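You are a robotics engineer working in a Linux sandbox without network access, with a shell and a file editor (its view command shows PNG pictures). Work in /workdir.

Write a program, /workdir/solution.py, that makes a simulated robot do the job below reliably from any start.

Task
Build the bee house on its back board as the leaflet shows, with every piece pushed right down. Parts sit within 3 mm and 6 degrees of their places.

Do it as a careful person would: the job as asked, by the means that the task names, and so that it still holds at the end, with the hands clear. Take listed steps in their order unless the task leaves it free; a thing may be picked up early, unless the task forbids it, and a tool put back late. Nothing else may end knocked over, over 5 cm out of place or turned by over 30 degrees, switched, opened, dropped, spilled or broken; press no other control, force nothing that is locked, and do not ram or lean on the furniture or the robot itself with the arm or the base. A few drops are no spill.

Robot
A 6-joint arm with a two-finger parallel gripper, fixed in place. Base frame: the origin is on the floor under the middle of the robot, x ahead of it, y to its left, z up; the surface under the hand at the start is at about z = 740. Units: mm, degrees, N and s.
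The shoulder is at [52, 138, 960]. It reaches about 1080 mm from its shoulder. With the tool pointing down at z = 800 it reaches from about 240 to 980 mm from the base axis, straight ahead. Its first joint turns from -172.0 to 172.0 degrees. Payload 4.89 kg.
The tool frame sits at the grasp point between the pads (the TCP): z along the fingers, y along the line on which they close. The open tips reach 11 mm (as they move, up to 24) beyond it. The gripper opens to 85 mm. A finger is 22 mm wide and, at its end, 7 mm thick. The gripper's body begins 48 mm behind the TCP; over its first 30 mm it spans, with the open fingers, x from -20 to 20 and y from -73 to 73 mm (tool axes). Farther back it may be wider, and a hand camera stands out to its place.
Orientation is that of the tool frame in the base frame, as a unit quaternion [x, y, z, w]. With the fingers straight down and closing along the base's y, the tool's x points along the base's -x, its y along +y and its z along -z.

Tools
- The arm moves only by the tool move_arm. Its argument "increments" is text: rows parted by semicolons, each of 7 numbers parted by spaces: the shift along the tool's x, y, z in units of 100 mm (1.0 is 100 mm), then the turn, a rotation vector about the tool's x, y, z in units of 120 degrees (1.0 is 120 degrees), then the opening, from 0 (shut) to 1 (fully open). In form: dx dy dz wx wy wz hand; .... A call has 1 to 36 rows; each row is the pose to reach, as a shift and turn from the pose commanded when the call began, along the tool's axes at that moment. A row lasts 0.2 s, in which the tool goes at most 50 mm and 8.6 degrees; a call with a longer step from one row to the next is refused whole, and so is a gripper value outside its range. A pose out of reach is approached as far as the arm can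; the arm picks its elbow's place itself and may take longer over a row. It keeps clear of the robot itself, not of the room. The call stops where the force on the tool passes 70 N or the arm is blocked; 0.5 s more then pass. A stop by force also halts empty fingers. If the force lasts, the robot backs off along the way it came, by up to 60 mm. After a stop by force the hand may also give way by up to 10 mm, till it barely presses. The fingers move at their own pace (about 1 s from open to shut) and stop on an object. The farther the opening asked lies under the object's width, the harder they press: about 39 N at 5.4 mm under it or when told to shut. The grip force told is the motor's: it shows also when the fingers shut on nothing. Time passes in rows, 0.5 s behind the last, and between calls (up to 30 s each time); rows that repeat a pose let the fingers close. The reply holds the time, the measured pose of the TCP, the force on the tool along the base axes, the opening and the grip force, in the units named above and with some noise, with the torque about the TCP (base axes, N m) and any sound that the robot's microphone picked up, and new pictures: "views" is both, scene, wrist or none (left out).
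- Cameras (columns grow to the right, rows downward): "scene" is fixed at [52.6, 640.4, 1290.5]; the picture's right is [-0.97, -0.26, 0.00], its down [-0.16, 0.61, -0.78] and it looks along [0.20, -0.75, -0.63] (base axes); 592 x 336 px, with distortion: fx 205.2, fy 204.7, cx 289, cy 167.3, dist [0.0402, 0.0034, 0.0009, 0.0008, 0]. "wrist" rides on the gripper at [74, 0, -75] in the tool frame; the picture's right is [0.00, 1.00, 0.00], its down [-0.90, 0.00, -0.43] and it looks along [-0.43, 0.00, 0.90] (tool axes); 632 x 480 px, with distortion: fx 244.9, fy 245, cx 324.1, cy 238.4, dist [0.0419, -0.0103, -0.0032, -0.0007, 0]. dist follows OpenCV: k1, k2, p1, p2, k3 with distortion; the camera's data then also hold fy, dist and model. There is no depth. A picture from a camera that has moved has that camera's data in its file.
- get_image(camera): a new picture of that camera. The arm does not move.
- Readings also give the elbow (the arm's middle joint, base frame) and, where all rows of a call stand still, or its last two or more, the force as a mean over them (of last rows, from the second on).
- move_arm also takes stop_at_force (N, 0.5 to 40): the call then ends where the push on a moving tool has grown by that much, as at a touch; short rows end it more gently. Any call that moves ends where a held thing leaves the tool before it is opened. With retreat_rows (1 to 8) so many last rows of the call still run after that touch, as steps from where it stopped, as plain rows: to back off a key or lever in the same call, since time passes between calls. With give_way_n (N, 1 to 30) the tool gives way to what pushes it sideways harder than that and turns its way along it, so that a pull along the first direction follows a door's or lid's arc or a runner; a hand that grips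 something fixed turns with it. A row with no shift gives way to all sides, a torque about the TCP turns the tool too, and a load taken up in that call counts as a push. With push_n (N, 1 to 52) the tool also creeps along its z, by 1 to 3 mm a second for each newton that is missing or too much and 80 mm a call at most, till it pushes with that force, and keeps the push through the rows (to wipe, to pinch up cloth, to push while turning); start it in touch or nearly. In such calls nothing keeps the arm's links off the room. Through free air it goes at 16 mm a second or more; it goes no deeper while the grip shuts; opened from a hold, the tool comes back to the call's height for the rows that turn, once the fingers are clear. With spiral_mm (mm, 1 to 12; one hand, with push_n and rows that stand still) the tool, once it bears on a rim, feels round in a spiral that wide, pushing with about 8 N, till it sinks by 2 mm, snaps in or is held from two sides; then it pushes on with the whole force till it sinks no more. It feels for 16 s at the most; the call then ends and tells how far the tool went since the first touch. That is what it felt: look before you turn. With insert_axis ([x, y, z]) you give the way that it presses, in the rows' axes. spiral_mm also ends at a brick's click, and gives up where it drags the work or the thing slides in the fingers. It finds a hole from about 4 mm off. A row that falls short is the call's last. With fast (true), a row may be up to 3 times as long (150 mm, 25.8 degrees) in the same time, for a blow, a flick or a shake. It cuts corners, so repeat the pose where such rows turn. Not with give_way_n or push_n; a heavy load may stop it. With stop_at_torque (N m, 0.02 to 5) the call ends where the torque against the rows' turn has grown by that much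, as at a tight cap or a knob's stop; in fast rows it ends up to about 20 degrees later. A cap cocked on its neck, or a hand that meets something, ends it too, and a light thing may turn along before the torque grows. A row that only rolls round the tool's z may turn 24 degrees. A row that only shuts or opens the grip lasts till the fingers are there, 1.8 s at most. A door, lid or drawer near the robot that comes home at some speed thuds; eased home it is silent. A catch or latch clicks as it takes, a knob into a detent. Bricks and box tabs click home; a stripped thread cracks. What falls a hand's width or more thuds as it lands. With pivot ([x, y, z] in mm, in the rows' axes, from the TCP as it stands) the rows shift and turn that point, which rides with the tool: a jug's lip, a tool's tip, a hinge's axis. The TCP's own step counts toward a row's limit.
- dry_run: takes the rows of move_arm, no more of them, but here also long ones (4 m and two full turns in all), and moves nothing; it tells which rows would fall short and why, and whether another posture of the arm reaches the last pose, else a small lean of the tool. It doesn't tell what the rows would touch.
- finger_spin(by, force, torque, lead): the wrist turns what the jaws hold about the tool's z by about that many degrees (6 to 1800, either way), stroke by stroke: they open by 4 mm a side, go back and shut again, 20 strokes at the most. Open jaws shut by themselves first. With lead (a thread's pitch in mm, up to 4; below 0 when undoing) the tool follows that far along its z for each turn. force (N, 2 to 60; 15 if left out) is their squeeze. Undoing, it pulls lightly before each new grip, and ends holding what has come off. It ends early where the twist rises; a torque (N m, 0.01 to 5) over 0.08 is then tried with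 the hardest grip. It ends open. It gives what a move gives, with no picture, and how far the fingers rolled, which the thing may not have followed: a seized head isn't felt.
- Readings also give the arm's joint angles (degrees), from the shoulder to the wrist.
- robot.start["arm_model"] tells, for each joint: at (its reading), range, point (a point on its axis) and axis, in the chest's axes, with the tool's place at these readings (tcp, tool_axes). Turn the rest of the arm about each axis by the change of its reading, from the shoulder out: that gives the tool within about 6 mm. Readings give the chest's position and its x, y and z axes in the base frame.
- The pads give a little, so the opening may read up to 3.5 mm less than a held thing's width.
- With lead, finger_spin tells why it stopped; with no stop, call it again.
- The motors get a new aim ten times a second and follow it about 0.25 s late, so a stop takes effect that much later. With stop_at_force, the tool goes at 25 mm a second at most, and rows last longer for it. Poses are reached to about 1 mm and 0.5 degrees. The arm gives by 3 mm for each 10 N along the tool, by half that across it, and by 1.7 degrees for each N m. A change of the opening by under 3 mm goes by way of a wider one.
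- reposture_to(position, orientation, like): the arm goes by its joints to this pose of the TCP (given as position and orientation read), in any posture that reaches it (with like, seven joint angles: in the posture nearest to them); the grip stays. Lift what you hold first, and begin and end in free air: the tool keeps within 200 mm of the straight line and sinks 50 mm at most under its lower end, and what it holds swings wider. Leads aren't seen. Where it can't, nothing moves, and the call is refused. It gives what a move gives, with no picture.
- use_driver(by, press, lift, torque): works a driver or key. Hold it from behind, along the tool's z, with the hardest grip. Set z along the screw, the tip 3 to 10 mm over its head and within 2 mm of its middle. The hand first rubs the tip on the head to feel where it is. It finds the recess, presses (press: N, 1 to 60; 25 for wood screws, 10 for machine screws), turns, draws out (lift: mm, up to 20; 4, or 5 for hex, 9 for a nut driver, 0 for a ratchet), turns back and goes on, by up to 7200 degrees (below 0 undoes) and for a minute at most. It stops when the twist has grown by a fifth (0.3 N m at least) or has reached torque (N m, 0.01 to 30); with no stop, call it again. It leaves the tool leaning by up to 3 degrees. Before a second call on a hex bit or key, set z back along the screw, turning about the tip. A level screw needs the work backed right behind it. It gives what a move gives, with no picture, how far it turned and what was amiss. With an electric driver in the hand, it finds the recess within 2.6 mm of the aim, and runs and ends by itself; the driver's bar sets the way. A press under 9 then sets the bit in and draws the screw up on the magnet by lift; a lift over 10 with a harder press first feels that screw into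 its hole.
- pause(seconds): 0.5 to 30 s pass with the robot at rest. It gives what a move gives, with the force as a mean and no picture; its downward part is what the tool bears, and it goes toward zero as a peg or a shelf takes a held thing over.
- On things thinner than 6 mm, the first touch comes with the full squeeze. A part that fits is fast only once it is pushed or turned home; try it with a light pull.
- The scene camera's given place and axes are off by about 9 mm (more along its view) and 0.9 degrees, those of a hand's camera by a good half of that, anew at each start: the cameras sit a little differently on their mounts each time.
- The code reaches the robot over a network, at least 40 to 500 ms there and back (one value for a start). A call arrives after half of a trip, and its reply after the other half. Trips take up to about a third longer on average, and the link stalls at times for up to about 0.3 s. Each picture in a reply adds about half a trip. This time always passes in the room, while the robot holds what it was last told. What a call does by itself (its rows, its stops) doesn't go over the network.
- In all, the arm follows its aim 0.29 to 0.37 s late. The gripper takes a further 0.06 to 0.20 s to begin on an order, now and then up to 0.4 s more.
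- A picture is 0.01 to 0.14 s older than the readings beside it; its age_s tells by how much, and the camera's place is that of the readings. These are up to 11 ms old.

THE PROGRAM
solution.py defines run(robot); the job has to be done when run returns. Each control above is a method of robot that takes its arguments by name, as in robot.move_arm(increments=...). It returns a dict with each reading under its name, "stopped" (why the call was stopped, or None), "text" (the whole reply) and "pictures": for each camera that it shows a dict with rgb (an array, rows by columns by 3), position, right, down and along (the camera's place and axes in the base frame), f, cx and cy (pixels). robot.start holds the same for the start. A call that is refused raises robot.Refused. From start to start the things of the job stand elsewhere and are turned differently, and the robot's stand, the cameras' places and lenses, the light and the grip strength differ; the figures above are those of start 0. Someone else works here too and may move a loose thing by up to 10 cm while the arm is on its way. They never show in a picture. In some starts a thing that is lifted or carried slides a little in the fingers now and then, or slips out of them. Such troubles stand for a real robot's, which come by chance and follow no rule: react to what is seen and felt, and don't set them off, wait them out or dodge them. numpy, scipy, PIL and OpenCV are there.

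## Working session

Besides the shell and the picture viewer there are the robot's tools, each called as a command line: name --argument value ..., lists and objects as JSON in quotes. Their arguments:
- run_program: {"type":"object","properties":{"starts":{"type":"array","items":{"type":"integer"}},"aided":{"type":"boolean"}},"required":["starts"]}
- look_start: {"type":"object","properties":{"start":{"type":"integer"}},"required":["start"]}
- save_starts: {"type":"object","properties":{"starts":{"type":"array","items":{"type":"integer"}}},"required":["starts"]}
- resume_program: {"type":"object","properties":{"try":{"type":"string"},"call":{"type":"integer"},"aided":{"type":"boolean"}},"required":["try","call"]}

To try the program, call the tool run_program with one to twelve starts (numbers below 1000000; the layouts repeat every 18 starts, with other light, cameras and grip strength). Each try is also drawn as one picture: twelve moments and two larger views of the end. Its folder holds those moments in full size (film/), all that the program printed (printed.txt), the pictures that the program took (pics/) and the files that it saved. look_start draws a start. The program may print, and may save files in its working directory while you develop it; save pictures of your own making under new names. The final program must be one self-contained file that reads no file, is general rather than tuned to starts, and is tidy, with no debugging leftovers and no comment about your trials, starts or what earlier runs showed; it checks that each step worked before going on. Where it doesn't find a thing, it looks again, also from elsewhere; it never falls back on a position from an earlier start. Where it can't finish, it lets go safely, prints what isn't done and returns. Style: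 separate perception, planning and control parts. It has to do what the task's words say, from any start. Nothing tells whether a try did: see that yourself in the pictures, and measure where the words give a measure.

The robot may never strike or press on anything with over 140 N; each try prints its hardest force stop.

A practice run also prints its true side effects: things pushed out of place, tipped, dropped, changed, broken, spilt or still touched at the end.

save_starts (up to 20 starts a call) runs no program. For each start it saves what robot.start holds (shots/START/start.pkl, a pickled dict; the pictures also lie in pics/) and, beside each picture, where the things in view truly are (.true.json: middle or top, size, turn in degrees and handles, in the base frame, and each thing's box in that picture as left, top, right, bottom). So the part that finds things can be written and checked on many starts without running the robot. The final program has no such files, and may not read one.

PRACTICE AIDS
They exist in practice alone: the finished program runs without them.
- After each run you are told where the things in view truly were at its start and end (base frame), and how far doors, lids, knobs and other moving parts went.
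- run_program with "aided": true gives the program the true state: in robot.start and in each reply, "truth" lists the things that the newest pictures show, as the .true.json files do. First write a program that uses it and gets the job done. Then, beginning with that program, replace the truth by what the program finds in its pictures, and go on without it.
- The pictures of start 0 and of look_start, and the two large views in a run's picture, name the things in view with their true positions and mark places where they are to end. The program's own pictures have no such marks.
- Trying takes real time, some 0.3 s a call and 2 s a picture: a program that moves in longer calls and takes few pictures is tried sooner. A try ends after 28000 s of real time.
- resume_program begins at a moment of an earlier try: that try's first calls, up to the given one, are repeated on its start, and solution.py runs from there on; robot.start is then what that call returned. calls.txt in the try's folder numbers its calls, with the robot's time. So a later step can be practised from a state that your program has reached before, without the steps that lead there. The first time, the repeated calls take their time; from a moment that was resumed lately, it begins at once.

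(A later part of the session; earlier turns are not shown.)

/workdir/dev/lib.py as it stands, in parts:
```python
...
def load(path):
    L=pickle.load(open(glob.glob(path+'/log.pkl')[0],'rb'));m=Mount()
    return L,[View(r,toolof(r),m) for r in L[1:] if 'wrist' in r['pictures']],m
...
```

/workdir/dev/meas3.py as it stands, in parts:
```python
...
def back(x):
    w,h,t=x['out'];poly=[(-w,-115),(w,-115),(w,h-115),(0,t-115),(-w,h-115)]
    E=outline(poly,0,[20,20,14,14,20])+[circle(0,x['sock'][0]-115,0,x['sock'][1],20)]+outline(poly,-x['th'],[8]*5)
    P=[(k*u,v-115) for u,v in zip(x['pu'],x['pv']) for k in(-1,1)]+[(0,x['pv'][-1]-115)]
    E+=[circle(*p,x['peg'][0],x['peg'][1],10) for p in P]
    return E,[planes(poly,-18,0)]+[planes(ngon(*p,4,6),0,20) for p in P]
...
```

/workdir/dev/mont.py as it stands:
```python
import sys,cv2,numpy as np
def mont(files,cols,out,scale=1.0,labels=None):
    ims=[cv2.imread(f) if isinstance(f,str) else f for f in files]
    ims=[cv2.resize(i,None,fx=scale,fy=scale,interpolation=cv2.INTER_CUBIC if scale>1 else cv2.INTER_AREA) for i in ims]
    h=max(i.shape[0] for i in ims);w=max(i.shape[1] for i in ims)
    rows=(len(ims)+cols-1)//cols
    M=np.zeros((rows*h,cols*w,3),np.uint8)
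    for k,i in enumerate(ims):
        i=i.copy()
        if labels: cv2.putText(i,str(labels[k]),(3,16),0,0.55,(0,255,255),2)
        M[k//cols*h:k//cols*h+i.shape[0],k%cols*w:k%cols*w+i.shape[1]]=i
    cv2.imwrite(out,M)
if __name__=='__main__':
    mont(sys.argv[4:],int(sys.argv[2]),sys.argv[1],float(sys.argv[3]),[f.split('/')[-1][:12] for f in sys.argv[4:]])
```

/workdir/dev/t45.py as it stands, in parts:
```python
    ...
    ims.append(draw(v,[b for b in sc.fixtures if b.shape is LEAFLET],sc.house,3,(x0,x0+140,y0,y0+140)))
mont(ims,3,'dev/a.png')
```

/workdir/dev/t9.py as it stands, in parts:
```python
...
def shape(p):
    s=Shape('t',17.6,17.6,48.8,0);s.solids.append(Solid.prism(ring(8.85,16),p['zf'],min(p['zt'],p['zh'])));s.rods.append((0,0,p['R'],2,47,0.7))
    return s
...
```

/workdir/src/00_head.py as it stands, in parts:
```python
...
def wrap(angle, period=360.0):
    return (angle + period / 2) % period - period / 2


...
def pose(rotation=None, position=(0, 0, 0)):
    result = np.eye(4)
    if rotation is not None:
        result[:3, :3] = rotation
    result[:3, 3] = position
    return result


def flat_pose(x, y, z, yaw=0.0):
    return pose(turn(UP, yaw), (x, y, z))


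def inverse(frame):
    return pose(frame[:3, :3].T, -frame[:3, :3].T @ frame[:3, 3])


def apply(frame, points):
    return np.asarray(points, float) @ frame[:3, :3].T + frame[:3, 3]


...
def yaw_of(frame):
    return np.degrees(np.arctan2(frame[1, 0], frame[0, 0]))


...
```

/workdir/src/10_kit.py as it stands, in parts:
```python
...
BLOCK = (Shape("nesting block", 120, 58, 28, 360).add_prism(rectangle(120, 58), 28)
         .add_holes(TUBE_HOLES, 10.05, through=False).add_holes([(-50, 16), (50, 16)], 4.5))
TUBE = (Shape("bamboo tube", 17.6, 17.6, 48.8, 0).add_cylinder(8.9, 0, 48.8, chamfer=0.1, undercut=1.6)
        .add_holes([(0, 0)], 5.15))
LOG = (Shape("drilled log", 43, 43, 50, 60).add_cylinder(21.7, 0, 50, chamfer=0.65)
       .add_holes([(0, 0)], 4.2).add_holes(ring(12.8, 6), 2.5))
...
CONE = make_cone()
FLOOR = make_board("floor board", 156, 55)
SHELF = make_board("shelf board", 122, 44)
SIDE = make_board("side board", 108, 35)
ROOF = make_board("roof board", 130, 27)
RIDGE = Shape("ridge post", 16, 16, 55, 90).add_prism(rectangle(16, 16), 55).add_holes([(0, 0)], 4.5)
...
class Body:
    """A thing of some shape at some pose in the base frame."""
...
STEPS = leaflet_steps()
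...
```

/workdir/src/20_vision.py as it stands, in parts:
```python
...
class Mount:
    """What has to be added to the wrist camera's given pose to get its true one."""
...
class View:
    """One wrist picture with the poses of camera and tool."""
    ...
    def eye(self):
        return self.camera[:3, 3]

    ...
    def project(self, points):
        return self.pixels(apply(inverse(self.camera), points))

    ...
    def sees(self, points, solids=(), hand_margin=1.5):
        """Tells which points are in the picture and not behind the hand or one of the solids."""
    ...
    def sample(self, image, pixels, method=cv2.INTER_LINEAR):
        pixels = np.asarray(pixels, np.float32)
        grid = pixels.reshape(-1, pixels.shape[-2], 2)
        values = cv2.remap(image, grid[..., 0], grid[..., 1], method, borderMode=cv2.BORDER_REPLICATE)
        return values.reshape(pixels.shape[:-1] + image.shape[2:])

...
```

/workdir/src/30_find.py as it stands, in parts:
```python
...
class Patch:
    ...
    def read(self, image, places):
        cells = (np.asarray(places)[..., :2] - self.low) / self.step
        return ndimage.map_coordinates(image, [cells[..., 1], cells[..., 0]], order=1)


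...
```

run_program --starts '[90,91,92,93,94,95,96,97,98]'

```text
start 90: the program ran to its end; ended at 942 s after 300 calls; force stops 0; side effects: none; picture: runs/016_start90/film.png
truly, at the start (base frame, mm): bee house back board middle [721.0, 172.0, 760.0], turned -95.0 degrees; floor board middle [765.0, 294.0, 767.0], turned 177.0 degrees; side board middle [658.0, 368.0, 767.0], turned 3.0 degrees; roof board middle [840.0, 369.0, 767.0], turned -2.0 degrees; shelf board middle [715.0, 419.0, 767.0], turned 6.0 degrees; side board middle [701.0, 471.0, 767.0], turned 3.0 degrees; roof board middle [841.0, 574.0, 767.0], turned -111.0 degrees; ridge post middle [979.0, 393.0, 767.0], turned 152.0 degrees; nesting block middle [651.0, -7.0, 754.0], turned -82.0 degrees; bamboo tube middle [619.0, -102.0, 764.0], turned -85.0 degrees; bamboo tube middle [532.0, -13.0, 764.0], turned -142.0 degrees; bamboo tube middle [615.0, -168.0, 764.0], turned 7.0 degrees; bamboo tube middle [843.0, -7.0, 764.0], turned 101.0 degrees; bamboo tube middle [497.0, 178.0, 764.0], turned 131.0 degrees; bamboo tube middle [553.0, 25.0, 764.0], turned -164.0 degrees; bamboo tube middle [680.0, -115.0, 764.0], turned 32.0 degrees
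truly, at the end (base frame, mm): bee house back board middle [722.0, 173.0, 760.0], turned -95.0 degrees; floor board middle [616.0, 183.0, 785.0], turned 85.0 degrees; side board middle [672.0, 108.0, 786.0], turned -5.0 degrees; roof board middle [778.0, 219.0, 785.0], turned -50.0 degrees; shelf board middle [694.0, 175.0, 785.0], turned 85.0 degrees; side board middle [685.0, 246.0, 785.0], turned -6.0 degrees; roof board middle [769.0, 116.0, 786.0], turned -140.0 degrees; ridge post middle [826.0, 163.0, 785.0], turned 130.0 degrees; nesting block middle [655.0, 179.0, 772.0], turned -96.0 degrees; bamboo tube middle [644.0, 195.0, 788.0], turned -32.0 degrees; bamboo tube middle [668.0, 178.0, 788.0], turned 152.0 degrees; bamboo tube middle [639.0, 139.0, 789.0], turned 55.0 degrees; bamboo tube middle [647.0, 222.0, 788.0], turned 128.0 degrees; bamboo tube middle [641.0, 167.0, 788.0], turned -174.0 degrees; bamboo tube middle [665.0, 151.0, 789.0], turned 125.0 degrees; bamboo tube middle [670.0, 206.0, 788.0], turned 60.0 degrees
shelf: the shelf board slipped out
right roof: the roof board slipped out
The bee house is built.

start 91: the program ran to its end; ended at 773 s after 246 calls; force stops 0; side effects: none; picture: runs/016_start91/film.png
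truly, at the start (base frame, mm): bee house back board middle [794.0, 222.0, 760.0], turned -86.0 degrees; floor board middle [745.0, 349.0, 767.0], turned 1.0 degrees; side board middle [755.0, 383.0, 767.0], turned 0.0 degrees; roof board middle [751.0, 419.0, 767.0], turned 3.0 degrees; shelf board middle [833.0, 475.0, 767.0], turned 0.0 degrees; side board middle [763.0, 527.0, 767.0], turned 14.0 degrees; roof board middle [601.0, 484.0, 767.0], turned -158.0 degrees; ridge post middle [769.0, 615.0, 767.0], turned -22.0 degrees; nesting block middle [617.0, -5.0, 754.0], turned 42.0 degrees; bamboo tube middle [576.0, 236.0, 764.0], turned -87.0 degrees; bamboo tube middle [906.0, -63.0, 764.0], turned 74.0 degrees; bamboo tube middle [906.0, 96.0, 764.0], turned 133.0 degrees; bamboo tube middle [905.0, 4.0, 764.0], turned 147.0 degrees; bamboo tube middle [614.0, -197.0, 764.0], turned 63.0 degrees; bamboo tube middle [952.0, 266.0, 764.0], turned 24.0 degrees; bamboo tube middle [599.0, 163.0, 764.0], turned -10.0 degrees
truly, at the end (base frame, mm): bee house back board middle [797.0, 223.0, 760.0], turned -87.0 degrees; floor board middle [689.0, 219.0, 785.0], turned -87.0 degrees; side board middle [755.0, 152.0, 786.0], turned -177.0 degrees; roof board middle [850.0, 173.0, 786.0], turned 48.0 degrees; shelf board middle [769.0, 222.0, 785.0], turned -87.0 degrees; side board middle [749.0, 291.0, 785.0], turned 3.0 degrees; roof board middle [846.0, 278.0, 785.0], turned 138.0 degrees; ridge post middle [900.0, 228.0, 785.0], turned -133.0 degrees; nesting block middle [730.0, 220.0, 772.0], turned -88.0 degrees; bamboo tube middle [743.0, 192.0, 789.0], turned -142.0 degrees; bamboo tube middle [717.0, 234.0, 788.0], turned 137.0 degrees; bamboo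 tube middle [742.0, 249.0, 788.0], turned 146.0 degrees; bamboo tube middle [716.0, 261.0, 788.0], turned 165.0 degrees; bamboo tube middle [718.0, 205.0, 788.0], turned 129.0 degrees; bamboo tube middle [719.0, 177.0, 789.0], turned 82.0 degrees; bamboo tube middle [743.0, 220.0, 788.0], turned -70.0 degrees
The bee house is built.

start 92: the program ran to its end; ended at 814 s after 267 calls; force stops 0; side effects: none; picture: runs/016_start92/film.png
truly, at the start (base frame, mm): bee house back board middle [796.0, 299.0, 760.0], turned -93.0 degrees; floor board middle [737.0, 415.0, 767.0], turned 0.0 degrees; side board middle [768.0, 475.0, 767.0], turned -8.0 degrees; roof board middle [757.0, 532.0, 767.0], turned 6.0 degrees; shelf board middle [764.0, 579.0, 767.0], turned 3.0 degrees; side board middle [740.0, 656.0, 767.0], turned -6.0 degrees; roof board middle [620.0, 623.0, 767.0], turned -110.0 degrees; ridge post middle [968.0, 387.0, 767.0], turned -5.0 degrees; nesting block middle [681.0, 87.0, 754.0], turned -92.0 degrees; bamboo tube middle [821.0, -70.0, 764.0], turned -157.0 degrees; bamboo tube middle [524.0, 222.0, 764.0], turned -174.0 degrees; bamboo tube middle [873.0, -58.0, 764.0], turned 152.0 degrees; bamboo tube middle [716.0, -175.0, 764.0], turned 122.0 degrees; bamboo tube middle [897.0, 465.0, 764.0], turned -59.0 degrees; bamboo tube middle [597.0, 314.0, 764.0], turned -129.0 degrees; bamboo tube middle [638.0, -59.0, 764.0], turned -58.0 degrees
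truly, at the end (base frame, mm): bee house back board middle [798.0, 300.0, 760.0], turned -93.0 degrees; floor board middle [691.0, 306.0, 785.0], turned 86.0 degrees; side board middle [758.0, 372.0, 785.0], turned -3.0 degrees; roof board middle [852.0, 349.0, 785.0], turned -48.0 degrees; shelf board middle [769.0, 301.0, 785.0], turned 87.0 degrees; side board middle [750.0, 233.0, 786.0], turned -3.0 degrees; roof board middle [846.0, 245.0, 786.0], turned -138.0 degrees; ridge post middle [901.0, 293.0, 785.0], turned 42.0 degrees; nesting block middle [731.0, 304.0, 772.0], turned -93.0 degrees; bamboo tube middle [721.0, 347.0, 788.0], turned -147.0 degrees; bamboo tube middle [719.0, 318.0, 788.0], turned -101.0 degrees; bamboo tube middle [743.0, 304.0, 788.0], turned 83.0 degrees; bamboo tube middle [744.0, 331.0, 788.0], turned 136.0 degrees; bamboo tube middle [716.0, 263.0, 789.0], turned 2.0 degrees; bamboo tube middle [718.0, 291.0, 788.0], turned -70.0 degrees; bamboo tube middle [741.0, 275.0, 789.0], turned -130.0 degrees
shelf: the shelf board slipped out
The bee house is built.

start 93: the program ran to its end; ended at 847 s after 241 calls; force stops 0; side effects: none; picture: runs/016_start93/film.png
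truly, at the start (base frame, mm): bee house back board middle [600.0, 285.0, 760.0], turned -90.0 degrees; floor board middle [652.0, 434.0, 767.0], turned -4.0 degrees; side board middle [577.0, 512.0, 767.0], turned -165.0 degrees; roof board middle [478.0, 430.0, 767.0], turned 21.0 degrees; shelf board middle [709.0, 524.0, 767.0], turned -3.0 degrees; side board middle [671.0, 607.0, 767.0], turned 27.0 degrees; roof board middle [696.0, 703.0, 767.0], turned 38.0 degrees; ridge post middle [798.0, 415.0, 767.0], turned -28.0 degrees; nesting block middle [534.0, 112.0, 754.0], turned -85.0 degrees; bamboo tube middle [777.0, -72.0, 764.0], turned 32.0 degrees; bamboo tube middle [393.0, 296.0, 764.0], turned -173.0 degrees; bamboo tube middle [435.0, 343.0, 764.0], turned 49.0 degrees; bamboo tube middle [421.0, -145.0, 764.0], turned 90.0 degrees; bamboo tube middle [779.0, 344.0, 764.0], turned -81.0 degrees; bamboo tube middle [744.0, 39.0, 764.0], turned -83.0 degrees; bamboo tube middle [564.0, 15.0, 764.0], turned -115.0 degrees
truly, at the end (base frame, mm): bee house back board middle [602.0, 288.0, 760.0], turned -89.0 degrees; floor board middle [495.0, 287.0, 785.0], turned 91.0 degrees; side board middle [557.0, 357.0, 785.0], turned -180.0 degrees; roof board middle [653.0, 341.0, 785.0], turned -45.0 degrees; shelf board middle [574.0, 287.0, 785.0], turned 91.0 degrees; side board middle [559.0, 217.0, 786.0], turned 0.0 degrees; roof board middle [654.0, 237.0, 786.0], turned -135.0 degrees; ridge post middle [706.0, 289.0, 785.0], turned -45.0 degrees; nesting block middle [535.0, 287.0, 772.0], turned -90.0 degrees; bamboo tube middle [522.0, 301.0, 788.0], turned 91.0 degrees; bamboo tube middle [548.0, 259.0, 789.0], turned 126.0 degrees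; bamboo tube middle [547.0, 316.0, 788.0], turned 59.0 degrees; bamboo tube middle [523.0, 274.0, 788.0], turned 144.0 degrees; bamboo tube middle [547.0, 287.0, 788.0], turned -138.0 degrees; bamboo tube middle [522.0, 246.0, 789.0], turned 6.0 degrees; bamboo tube middle [522.0, 330.0, 788.0], turned -108.0 degrees
bamboo tube 2: the bamboo tube slipped out
The bee house is built.

start 94: the program ran to its end; ended at 710 s after 240 calls; force stops 0; side effects: none; picture: runs/016_start94/film.png
truly, at the start (base frame, mm): bee house back board middle [590.0, 326.0, 760.0], turned -91.0 degrees; floor board middle [801.0, 418.0, 767.0], turned 20.0 degrees; side board middle [546.0, 469.0, 767.0], turned 2.0 degrees; roof board middle [511.0, 526.0, 767.0], turned -4.0 degrees; shelf board middle [658.0, 544.0, 767.0], turned 5.0 degrees; side board middle [621.0, 620.0, 767.0], turned -14.0 degrees; roof board middle [669.0, 706.0, 767.0], turned 8.0 degrees; ridge post middle [848.0, 621.0, 767.0], turned -68.0 degrees; nesting block middle [379.0, 182.0, 754.0], turned -130.0 degrees; bamboo tube middle [629.0, 455.0, 764.0], turned 69.0 degrees; bamboo tube middle [770.0, 123.0, 764.0], turned -44.0 degrees; bamboo tube middle [748.0, 13.0, 764.0], turned -101.0 degrees; bamboo tube middle [737.0, 298.0, 764.0], turned -176.0 degrees; bamboo tube middle [496.0, -17.0, 764.0], turned 111.0 degrees; bamboo tube middle [574.0, -113.0, 764.0], turned -13.0 degrees; bamboo tube middle [572.0, 214.0, 764.0], turned -148.0 degrees
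truly, at the end (base frame, mm): bee house back board middle [588.0, 326.0, 760.0], turned -91.0 degrees; floor board middle [481.0, 327.0, 785.0], turned 89.0 degrees; side board middle [544.0, 396.0, 785.0], turned -1.0 degrees; roof board middle [640.0, 378.0, 785.0], turned -46.0 degrees; shelf board middle [559.0, 326.0, 785.0], turned 89.0 degrees; side board middle [543.0, 257.0, 786.0], turned -1.0 degrees; roof board middle [639.0, 274.0, 786.0], turned -136.0 degrees; ridge post middle [692.0, 325.0, 785.0], turned -136.0 degrees; nesting block middle [520.0, 327.0, 772.0], turned -91.0 degrees; bamboo tube middle [508.0, 341.0, 788.0], turned 133.0 degrees; bamboo tube middle [533.0, 355.0, 788.0], turned -37.0 degrees; bamboo tube middle [509.0, 370.0, 788.0], turned -107.0 degrees; bamboo tube middle [533.0, 328.0, 788.0], turned 120.0 degrees; bamboo tube middle [532.0, 300.0, 789.0], turned 36.0 degrees; bamboo tube middle [507.0, 286.0, 789.0], turned 53.0 degrees; bamboo tube middle [508.0, 314.0, 788.0], turned -110.0 degrees
The bee house is built.

start 95: the program ran to its end; ended at 793 s after 238 calls; force stops 0; side effects: none; picture: runs/016_start95/film.png
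truly, at the start (base frame, mm): bee house back board middle [621.0, 317.0, 760.0], turned -86.0 degrees; floor board middle [621.0, 435.0, 767.0], turned -6.0 degrees; side board middle [682.0, 483.0, 767.0], turned 3.0 degrees; roof board middle [529.0, 546.0, 767.0], turned -1.0 degrees; shelf board middle [609.0, 583.0, 767.0], turned 3.0 degrees; side board middle [676.0, 629.0, 767.0], turned -13.0 degrees; roof board middle [608.0, 687.0, 767.0], turned -3.0 degrees; ridge post middle [452.0, 449.0, 767.0], turned 45.0 degrees; nesting block middle [451.0, 132.0, 754.0], turned 155.0 degrees; bamboo tube middle [456.0, 262.0, 764.0], turned -81.0 degrees; bamboo tube middle [483.0, -43.0, 764.0], turned 172.0 degrees; bamboo tube middle [744.0, 142.0, 764.0], turned -155.0 degrees; bamboo tube middle [336.0, 6.0, 764.0], turned -37.0 degrees; bamboo tube middle [633.0, -74.0, 764.0], turned 106.0 degrees; bamboo tube middle [431.0, -149.0, 764.0], turned 120.0 degrees; bamboo tube middle [595.0, -40.0, 764.0], turned -10.0 degrees
truly, at the end (base frame, mm): bee house back board middle [620.0, 316.0, 760.0], turned -86.0 degrees; floor board middle [513.0, 310.0, 785.0], turned -86.0 degrees; side board middle [580.0, 244.0, 786.0], turned 4.0 degrees; roof board middle [668.0, 371.0, 785.0], turned -40.0 degrees; shelf board middle [592.0, 315.0, 785.0], turned -86.0 degrees; side board middle [571.0, 383.0, 785.0], turned 4.0 degrees; roof board middle [675.0, 268.0, 786.0], turned 49.0 degrees; ridge post middle [723.0, 323.0, 785.0], turned 49.0 degrees; nesting block middle [552.0, 312.0, 772.0], turned -86.0 degrees; bamboo tube middle [539.0, 325.0, 788.0], turned -11.0 degrees; bamboo tube middle [562.0, 342.0, 788.0], turned -177.0 degrees; bamboo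 tube middle [565.0, 313.0, 788.0], turned 151.0 degrees; bamboo tube middle [540.0, 297.0, 788.0], turned 31.0 degrees; bamboo tube middle [537.0, 354.0, 788.0], turned 124.0 degrees; bamboo tube middle [566.0, 285.0, 789.0], turned 68.0 degrees; bamboo tube middle [542.0, 269.0, 789.0], turned 55.0 degrees
right log: the hand did not get hold of the drilled log
The bee house is built.

start 96: the program ran to its end; ended at 658 s after 230 calls; force stops 0; side effects: none; picture: runs/016_start96/film.png
truly, at the start (base frame, mm): bee house back board middle [744.0, -139.0, 760.0], turned -95.0 degrees; floor board middle [781.0, -13.0, 767.0], turned -3.0 degrees; side board middle [790.0, 41.0, 767.0], turned -14.0 degrees; roof board middle [807.0, 112.0, 767.0], turned -14.0 degrees; shelf board middle [606.0, 28.0, 767.0], turned -122.0 degrees; side board middle [776.0, 184.0, 767.0], turned -4.0 degrees; roof board middle [695.0, 237.0, 767.0], turned 4.0 degrees; ridge post middle [906.0, -74.0, 767.0], turned 123.0 degrees; nesting block middle [539.0, -243.0, 754.0], turned 103.0 degrees; bamboo tube middle [681.0, -487.0, 764.0], turned 42.0 degrees; bamboo tube middle [767.0, -343.0, 768.0], turned -103.0 degrees; bamboo tube middle [724.0, -503.0, 764.0], turned -156.0 degrees; bamboo tube middle [913.0, -216.0, 764.0], turned -139.0 degrees; bamboo tube middle [913.0, -533.0, 764.0], turned 172.0 degrees; bamboo tube middle [886.0, -353.0, 764.0], turned -99.0 degrees; bamboo tube middle [609.0, -596.0, 764.0], turned 146.0 degrees
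truly, at the end (base frame, mm): bee house back board middle [743.0, -139.0, 760.0], turned -95.0 degrees; floor board middle [636.0, -131.0, 785.0], turned 86.0 degrees; side board middle [693.0, -206.0, 786.0], turned -4.0 degrees; roof board middle [790.0, -195.0, 786.0], turned 41.0 degrees; shelf board middle [715.0, -137.0, 785.0], turned -95.0 degrees; side board middle [704.0, -66.0, 785.0], turned -5.0 degrees; roof board middle [798.0, -92.0, 785.0], turned -49.0 degrees; ridge post middle [846.0, -147.0, 785.0], turned 131.0 degrees; nesting block middle [676.0, -134.0, 772.0], turned -95.0 degrees; bamboo tube middle [690.0, -106.0, 788.0], turned 49.0 degrees; bamboo tube middle [667.0, -90.0, 788.0], turned -76.0 degrees; bamboo tube middle [664.0, -118.0, 788.0], turned -89.0 degrees; bamboo tube middle [688.0, -134.0, 788.0], turned 157.0 degrees; bamboo tube middle [660.0, -174.0, 789.0], turned -139.0 degrees; bamboo tube middle [686.0, -162.0, 789.0], turned -159.0 degrees; bamboo tube middle [662.0, -146.0, 788.0], turned -162.0 degrees
The bee house is built.

start 97: the program ran to its end; ended at 832 s after 277 calls; force stops 0; side effects: none; picture: runs/016_start97/film.png
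truly, at the start (base frame, mm): bee house back board middle [733.0, 266.0, 760.0], turned -88.0 degrees; floor board middle [752.0, 379.0, 767.0], turned 1.0 degrees; side board middle [625.0, 427.0, 767.0], turned 4.0 degrees; roof board middle [708.0, 469.0, 767.0], turned 2.0 degrees; shelf board middle [719.0, 508.0, 767.0], turned -3.0 degrees; side board middle [683.0, 575.0, 767.0], turned -176.0 degrees; roof board middle [689.0, 652.0, 767.0], turned 6.0 degrees; ridge post middle [903.0, 570.0, 767.0], turned -155.0 degrees; nesting block middle [597.0, 48.0, 754.0], turned 140.0 degrees; bamboo tube middle [730.0, -99.0, 764.0], turned 176.0 degrees; bamboo tube middle [523.0, 191.0, 764.0], turned 51.0 degrees; bamboo tube middle [591.0, -80.0, 764.0], turned -169.0 degrees; bamboo tube middle [490.0, 11.0, 764.0], turned -71.0 degrees; bamboo tube middle [508.0, 255.0, 764.0], turned -158.0 degrees; bamboo tube middle [831.0, 30.0, 764.0], turned 59.0 degrees; bamboo tube middle [615.0, -234.0, 764.0], turned -113.0 degrees
truly, at the end (base frame, mm): bee house back board middle [734.0, 265.0, 760.0], turned -88.0 degrees; floor board middle [627.0, 262.0, 785.0], turned 92.0 degrees; side board middle [688.0, 333.0, 785.0], turned 2.0 degrees; roof board middle [787.0, 215.0, 786.0], turned 47.0 degrees; shelf board middle [706.0, 263.0, 785.0], turned -88.0 degrees; side board middle [692.0, 193.0, 786.0], turned -178.0 degrees; roof board middle [784.0, 318.0, 785.0], turned -43.0 degrees; ridge post middle [837.0, 268.0, 785.0], turned 137.0 degrees; nesting block middle [667.0, 263.0, 772.0], turned -88.0 degrees; bamboo tube middle [655.0, 276.0, 788.0], turned -117.0 degrees; bamboo tube middle [678.0, 292.0, 788.0], turned 63.0 degrees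; bamboo tube middle [679.0, 263.0, 788.0], turned 131.0 degrees; bamboo tube middle [653.0, 304.0, 788.0], turned -57.0 degrees; bamboo tube middle [680.0, 235.0, 789.0], turned 159.0 degrees; bamboo tube middle [655.0, 220.0, 789.0], turned 116.0 degrees; bamboo tube middle [655.0, 249.0, 788.0], turned -46.0 degrees
left log: the drilled log slipped out
left log: the drilled log slipped out
left side: the side board is not where it was
The bee house is built.

start 98: the program ran to its end; ended at 862 s after 254 calls; force stops 0; side effects: none; picture: runs/016_start98/film.png
truly, at the start (base frame, mm): bee house back board middle [795.0, 278.0, 760.0], turned -89.0 degrees; floor board middle [657.0, 392.0, 767.0], turned 3.0 degrees; side board middle [800.0, 457.0, 767.0], turned -20.0 degrees; roof board middle [632.0, 498.0, 767.0], turned -13.0 degrees; shelf board middle [949.0, 458.0, 767.0], turned -2.0 degrees; side board middle [830.0, 551.0, 767.0], turned 29.0 degrees; roof board middle [800.0, 652.0, 767.0], turned -27.0 degrees; ridge post middle [995.0, 342.0, 767.0], turned 3.0 degrees; nesting block middle [694.0, 44.0, 754.0], turned -91.0 degrees; bamboo tube middle [773.0, 120.0, 768.0], turned -64.0 degrees; bamboo tube middle [734.0, -216.0, 764.0], turned -110.0 degrees; bamboo tube middle [723.0, -70.0, 764.0], turned -86.0 degrees; bamboo tube middle [828.0, -175.0, 764.0], turned 79.0 degrees; bamboo tube middle [852.0, -82.0, 764.0], turned 80.0 degrees; bamboo tube middle [602.0, -196.0, 764.0], turned 52.0 degrees; bamboo tube middle [639.0, 281.0, 764.0], turned 55.0 degrees
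truly, at the end (base frame, mm): bee house back board middle [799.0, 277.0, 760.0], turned -89.0 degrees; floor board middle [692.0, 275.0, 785.0], turned 91.0 degrees; side board middle [754.0, 346.0, 785.0], turned 1.0 degrees; roof board middle [849.0, 331.0, 785.0], turned -44.0 degrees; shelf board middle [771.0, 277.0, 785.0], turned -89.0 degrees; side board middle [756.0, 207.0, 786.0], turned 1.0 degrees; roof board middle [851.0, 227.0, 786.0], turned 46.0 degrees; nesting block middle [732.0, 276.0, 772.0], turned -89.0 degrees; bamboo tube middle [745.0, 248.0, 789.0], turned -126.0 degrees; bamboo tube middle [719.0, 318.0, 788.0], turned -107.0 degrees; bamboo tube middle [720.0, 261.0, 788.0], turned -15.0 degrees; bamboo tube middle [744.0, 304.0, 788.0], turned 97.0 degrees; bamboo tube middle [719.0, 289.0, 788.0], turned 136.0 degrees; bamboo tube middle [745.0, 276.0, 788.0], turned -8.0 degrees; bamboo tube middle [719.0, 234.0, 789.0], turned 115.0 degrees; drilled log middle [805.0, 248.0, 783.0], turned -29.0 degrees
The bee house is built.
```

```bash
cd /workdir; cat > dev/ends_016.txt <<'E'
90 K 722 173 760 -95; F 616 183 785 85; S 672 108 786 -5; R 778 219 785 -50; H 694 175 785 85; S 685 246 785 -6; R 769 116 786 -140; P 826 163 785 130; B 655 179 772 -96; T 644 195 788; T 668 178 788; T 639 139 789; T 647 222 788; T 641 167 788; T 665 151 789; T 670 206 788
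91 K 797 223 760 -87; F 689 219 785 -87; S 755 152 786 -177; R 850 173 786 48; H 769 222 785 -87; S 749 291 785 3; R 846 278 785 138; P 900 228 785 -133; B 730 220 772 -88; T 743 192 789; T 717 234 788; T 742 249 788; T 716 261 788; T 718 205 788; T 719 177 789; T 743 220 788
92 K 798 300 760 -93; F 691 306 785 86; S 758 372 785 -3; R 852 349 785 -48; H 769 301 785 87; S 750 233 786 -3; R 846 245 786 -138; P 901 293 785 42; B 731 304 772 -93; T 721 347 788; T 719 318 788; T 743 304 788; T 744 331 788; T 716 263 789; T 718 291 788; T 741 275 789
93 K 602 288 760 -89; F 495 287 785 91; S 557 357 785 -180; R 653 341 785 -45; H 574 287 785 91; S 559 217 786 0; R 654 237 786 -135; P 706 289 785 -45; B 535 287 772 -90; T 522 301 788; T 548 259 789; T 547 316 788; T 523 274 788; T 547 287 788; T 522 246 789; T 522 330 788
94 K 588 326 760 -91; F 481 327 785 89; S 544 396 785 -1; R 640 378 785 -46; H 559 326 785 89; S 543 257 786 -1; R 639 274 786 -136; P 692 325 785 -136; B 520 327 772 -91; T 508 341 788; T 533 355 788; T 509 370 788; T 533 328 788; T 532 300 789; T 507 286 789; T 508 314 788
95 K 620 316 760 -86; F 513 310 785 -86; S 580 244 786 4; R 668 371 785 -40; H 592 315 785 -86; S 571 383 785 4; R 675 268 786 49; P 723 323 785 49; B 552 312 772 -86; T 539 325 788; T 562 342 788; T 565 313 788; T 540 297 788; T 537 354 788; T 566 285 789; T 542 269 789
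96 K 743 -139 760 -95; F 636 -131 785 86; S 693 -206 786 -4; R 790 -195 786 41; H 715 -137 785 -95; S 704 -66 785 -5; R 798 -92 785 -49; P 846 -147 785 131; B 676 -134 772 -95; T 690 -106 788; T 667 -90 788; T 664 -118 788; T 688 -134 788; T 660 -174 789; T 686 -162 789; T 662 -146 788
97 K 734 265 760 -88; F 627 262 785 92; S 688 333 785 2; R 787 215 786 47; H 706 263 785 -88; S 692 193 786 -178; R 784 318 785 -43; P 837 268 785 137; B 667 263 772 -88; T 655 276 788; T 678 292 788; T 679 263 788; T 653 304 788; T 680 235 789; T 655 220 789; T 655 249 788
98 K 799 277 760 -89; F 692 275 785 91; S 754 346 785 1; R 849 331 785 -44; H 771 277 785 -89; S 756 207 786 1; R 851 227 786 46; B 732 276 772 -89; T 745 248 789; T 719 318 788; T 720 261 788; T 744 304 788; T 719 289 788; T 745 276 788; T 719 234 789; L 805 248 783 -29
E
cat > dev/measure.py <<'E'
# measure.py ENDS BATCH: true end positions against the leaflet's places; logs, cone and ridge from the last pictures
exec(open('/workdir/dev/lib.py').read())
import json
KIND=dict(F=FLOOR,S=SIDE,R=ROOF,H=SHELF,P=RIDGE,B=BLOCK,T=TUBE,L=LOG,C=CONE)
ims=[]
for line in open(sys.argv[1]):
    start,rest=line.split(' ',1);items=[p.split() for p in rest.split(';')]
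    k=[float(v) for v in items[0][1:]];back=flat_pose(k[0],k[1],740,k[3])@flat_pose(0,-115,0)
    worst=[0,0,0];used=set()
    for kind,*v in items[1:]:
        v=[float(x) for x in v];shape=KIND[kind];c=[]
        for s in STEPS:
            if s.shape is shape:
                f=back@(STEPS[0].place if s.carrier is BLOCK else np.eye(4))@s.place;mid=Body(shape,f).middle
                c.append((np.hypot(*(mid[:2]-v[:2])),abs(mid[2]-v[2]),abs(wrap(v[3]-yaw_of(f),shape.symmetry)) if shape.symmetry else 0,s.name))
        b=min(c);used.add(b[3]);worst=np.maximum(worst,b[:3])
    print(start,'pieces',len(used),'worst aside %.1f mm, height %.1f mm, turn %.0f deg'%tuple(worst))
E
python3 dev/measure.py dev/ends_016.txt; ls runs/016_start90/pics | tail -6; cat runs/016_start90/pics/$(ls runs/016_start90/pics | grep json | tail -1); tail -3 runs/016_start90/calls.txt | cut -c1-200
```

```text
90 pieces 15 worst aside 1.3 mm, height 0.6 mm, turn 1 deg
91 pieces 15 worst aside 2.1 mm, height 0.6 mm, turn 1 deg
92 pieces 15 worst aside 1.7 mm, height 0.6 mm, turn 1 deg
93 pieces 15 worst aside 1.6 mm, height 0.6 mm, turn 1 deg
94 pieces 15 worst aside 1.4 mm, height 0.6 mm, turn 0 deg
95 pieces 15 worst aside 2.2 mm, height 0.6 mm, turn 1 deg
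96 pieces 15 worst aside 1.4 mm, height 0.6 mm, turn 1 deg
97 pieces 15 worst aside 1.5 mm, height 0.6 mm, turn 0 deg
98 pieces 15 worst aside 1.4 mm, height 0.6 mm, turn 0 deg
346_wrist.json
346_wrist.png
347_wrist.json
347_wrist.png
348_wrist.json
348_wrist.png
{"position": [352.8, 100.3, 1082.0], "right": [0.0038, 1.0, 0.0003], "down": [0.9021, -0.0035, 0.4315], "along": [0.4315, -0.0014, -0.9021], "f": 244.9, "cx": 324.1, "cy": 238.4, "fy": 245.0, "dist": [0.0419, -0.0103, -0.0032, -0.0007, 0], "model": "radial", "age_s": 0.028}298 929.0 s move_arm
299 932.2 s move_arm
300 941.6 s move_arm
```

```bash
cd /workdir; cat > dev/tops.py <<'E'
# tops.py ENDS BATCH: the house from above in one of the last pictures, turned to the back board's true axes
exec(open('/workdir/dev/lib.py').read())
import json
ims=[]
for line in open(sys.argv[1]):
    start,rest=line.split(' ',1);k=[float(v) for v in rest.split(';')[0].split()[1:]]
    back=flat_pose(k[0],k[1],740,k[3])@flat_pose(0,-115,0);best=None
    for f in sorted(glob.glob(f'runs/{sys.argv[2]}_start{start}/pics/*_wrist.json'))[-7:-1]:
        p=json.load(open(f));p['rgb']=cv2.imread(f[:-4]+'png')[:,:,::-1]
        cam=pose(np.c_[p['right'],p['down'],p['along']],p['position'])
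        tool=cam@inverse(pose(np.c_[(0,1,0),(-.902,0,-.431),(-.431,0,.902)],(74,0,-75)))
        v=View(dict(pictures=dict(wrist=p),finger_gap=85),tool,Mount())
        u,w=np.meshgrid(np.arange(-110,110,.45),np.arange(250,-25,-.45));P=apply(back,np.dstack([u,w,0*u+68]))
        score=v.sees(P[::20,::20].reshape(-1,3)).mean()-np.linalg.norm((v.eye-apply(back,(0,150,0)))[:2])/600
        if best is None or score>best[0]: best=(score,v.sample(np.ascontiguousarray(v.rgb),v.project(P),cv2.INTER_CUBIC)[:,:,::-1].copy())
    im=best[1];cv2.putText(im,start,(5,25),0,0.9,(0,255,255),2);ims.append(im)
mont(ims,5,'dev/a.png')
E
python3 dev/tops.py dev/ends_016.txt 016
```

```text
(no output)
```

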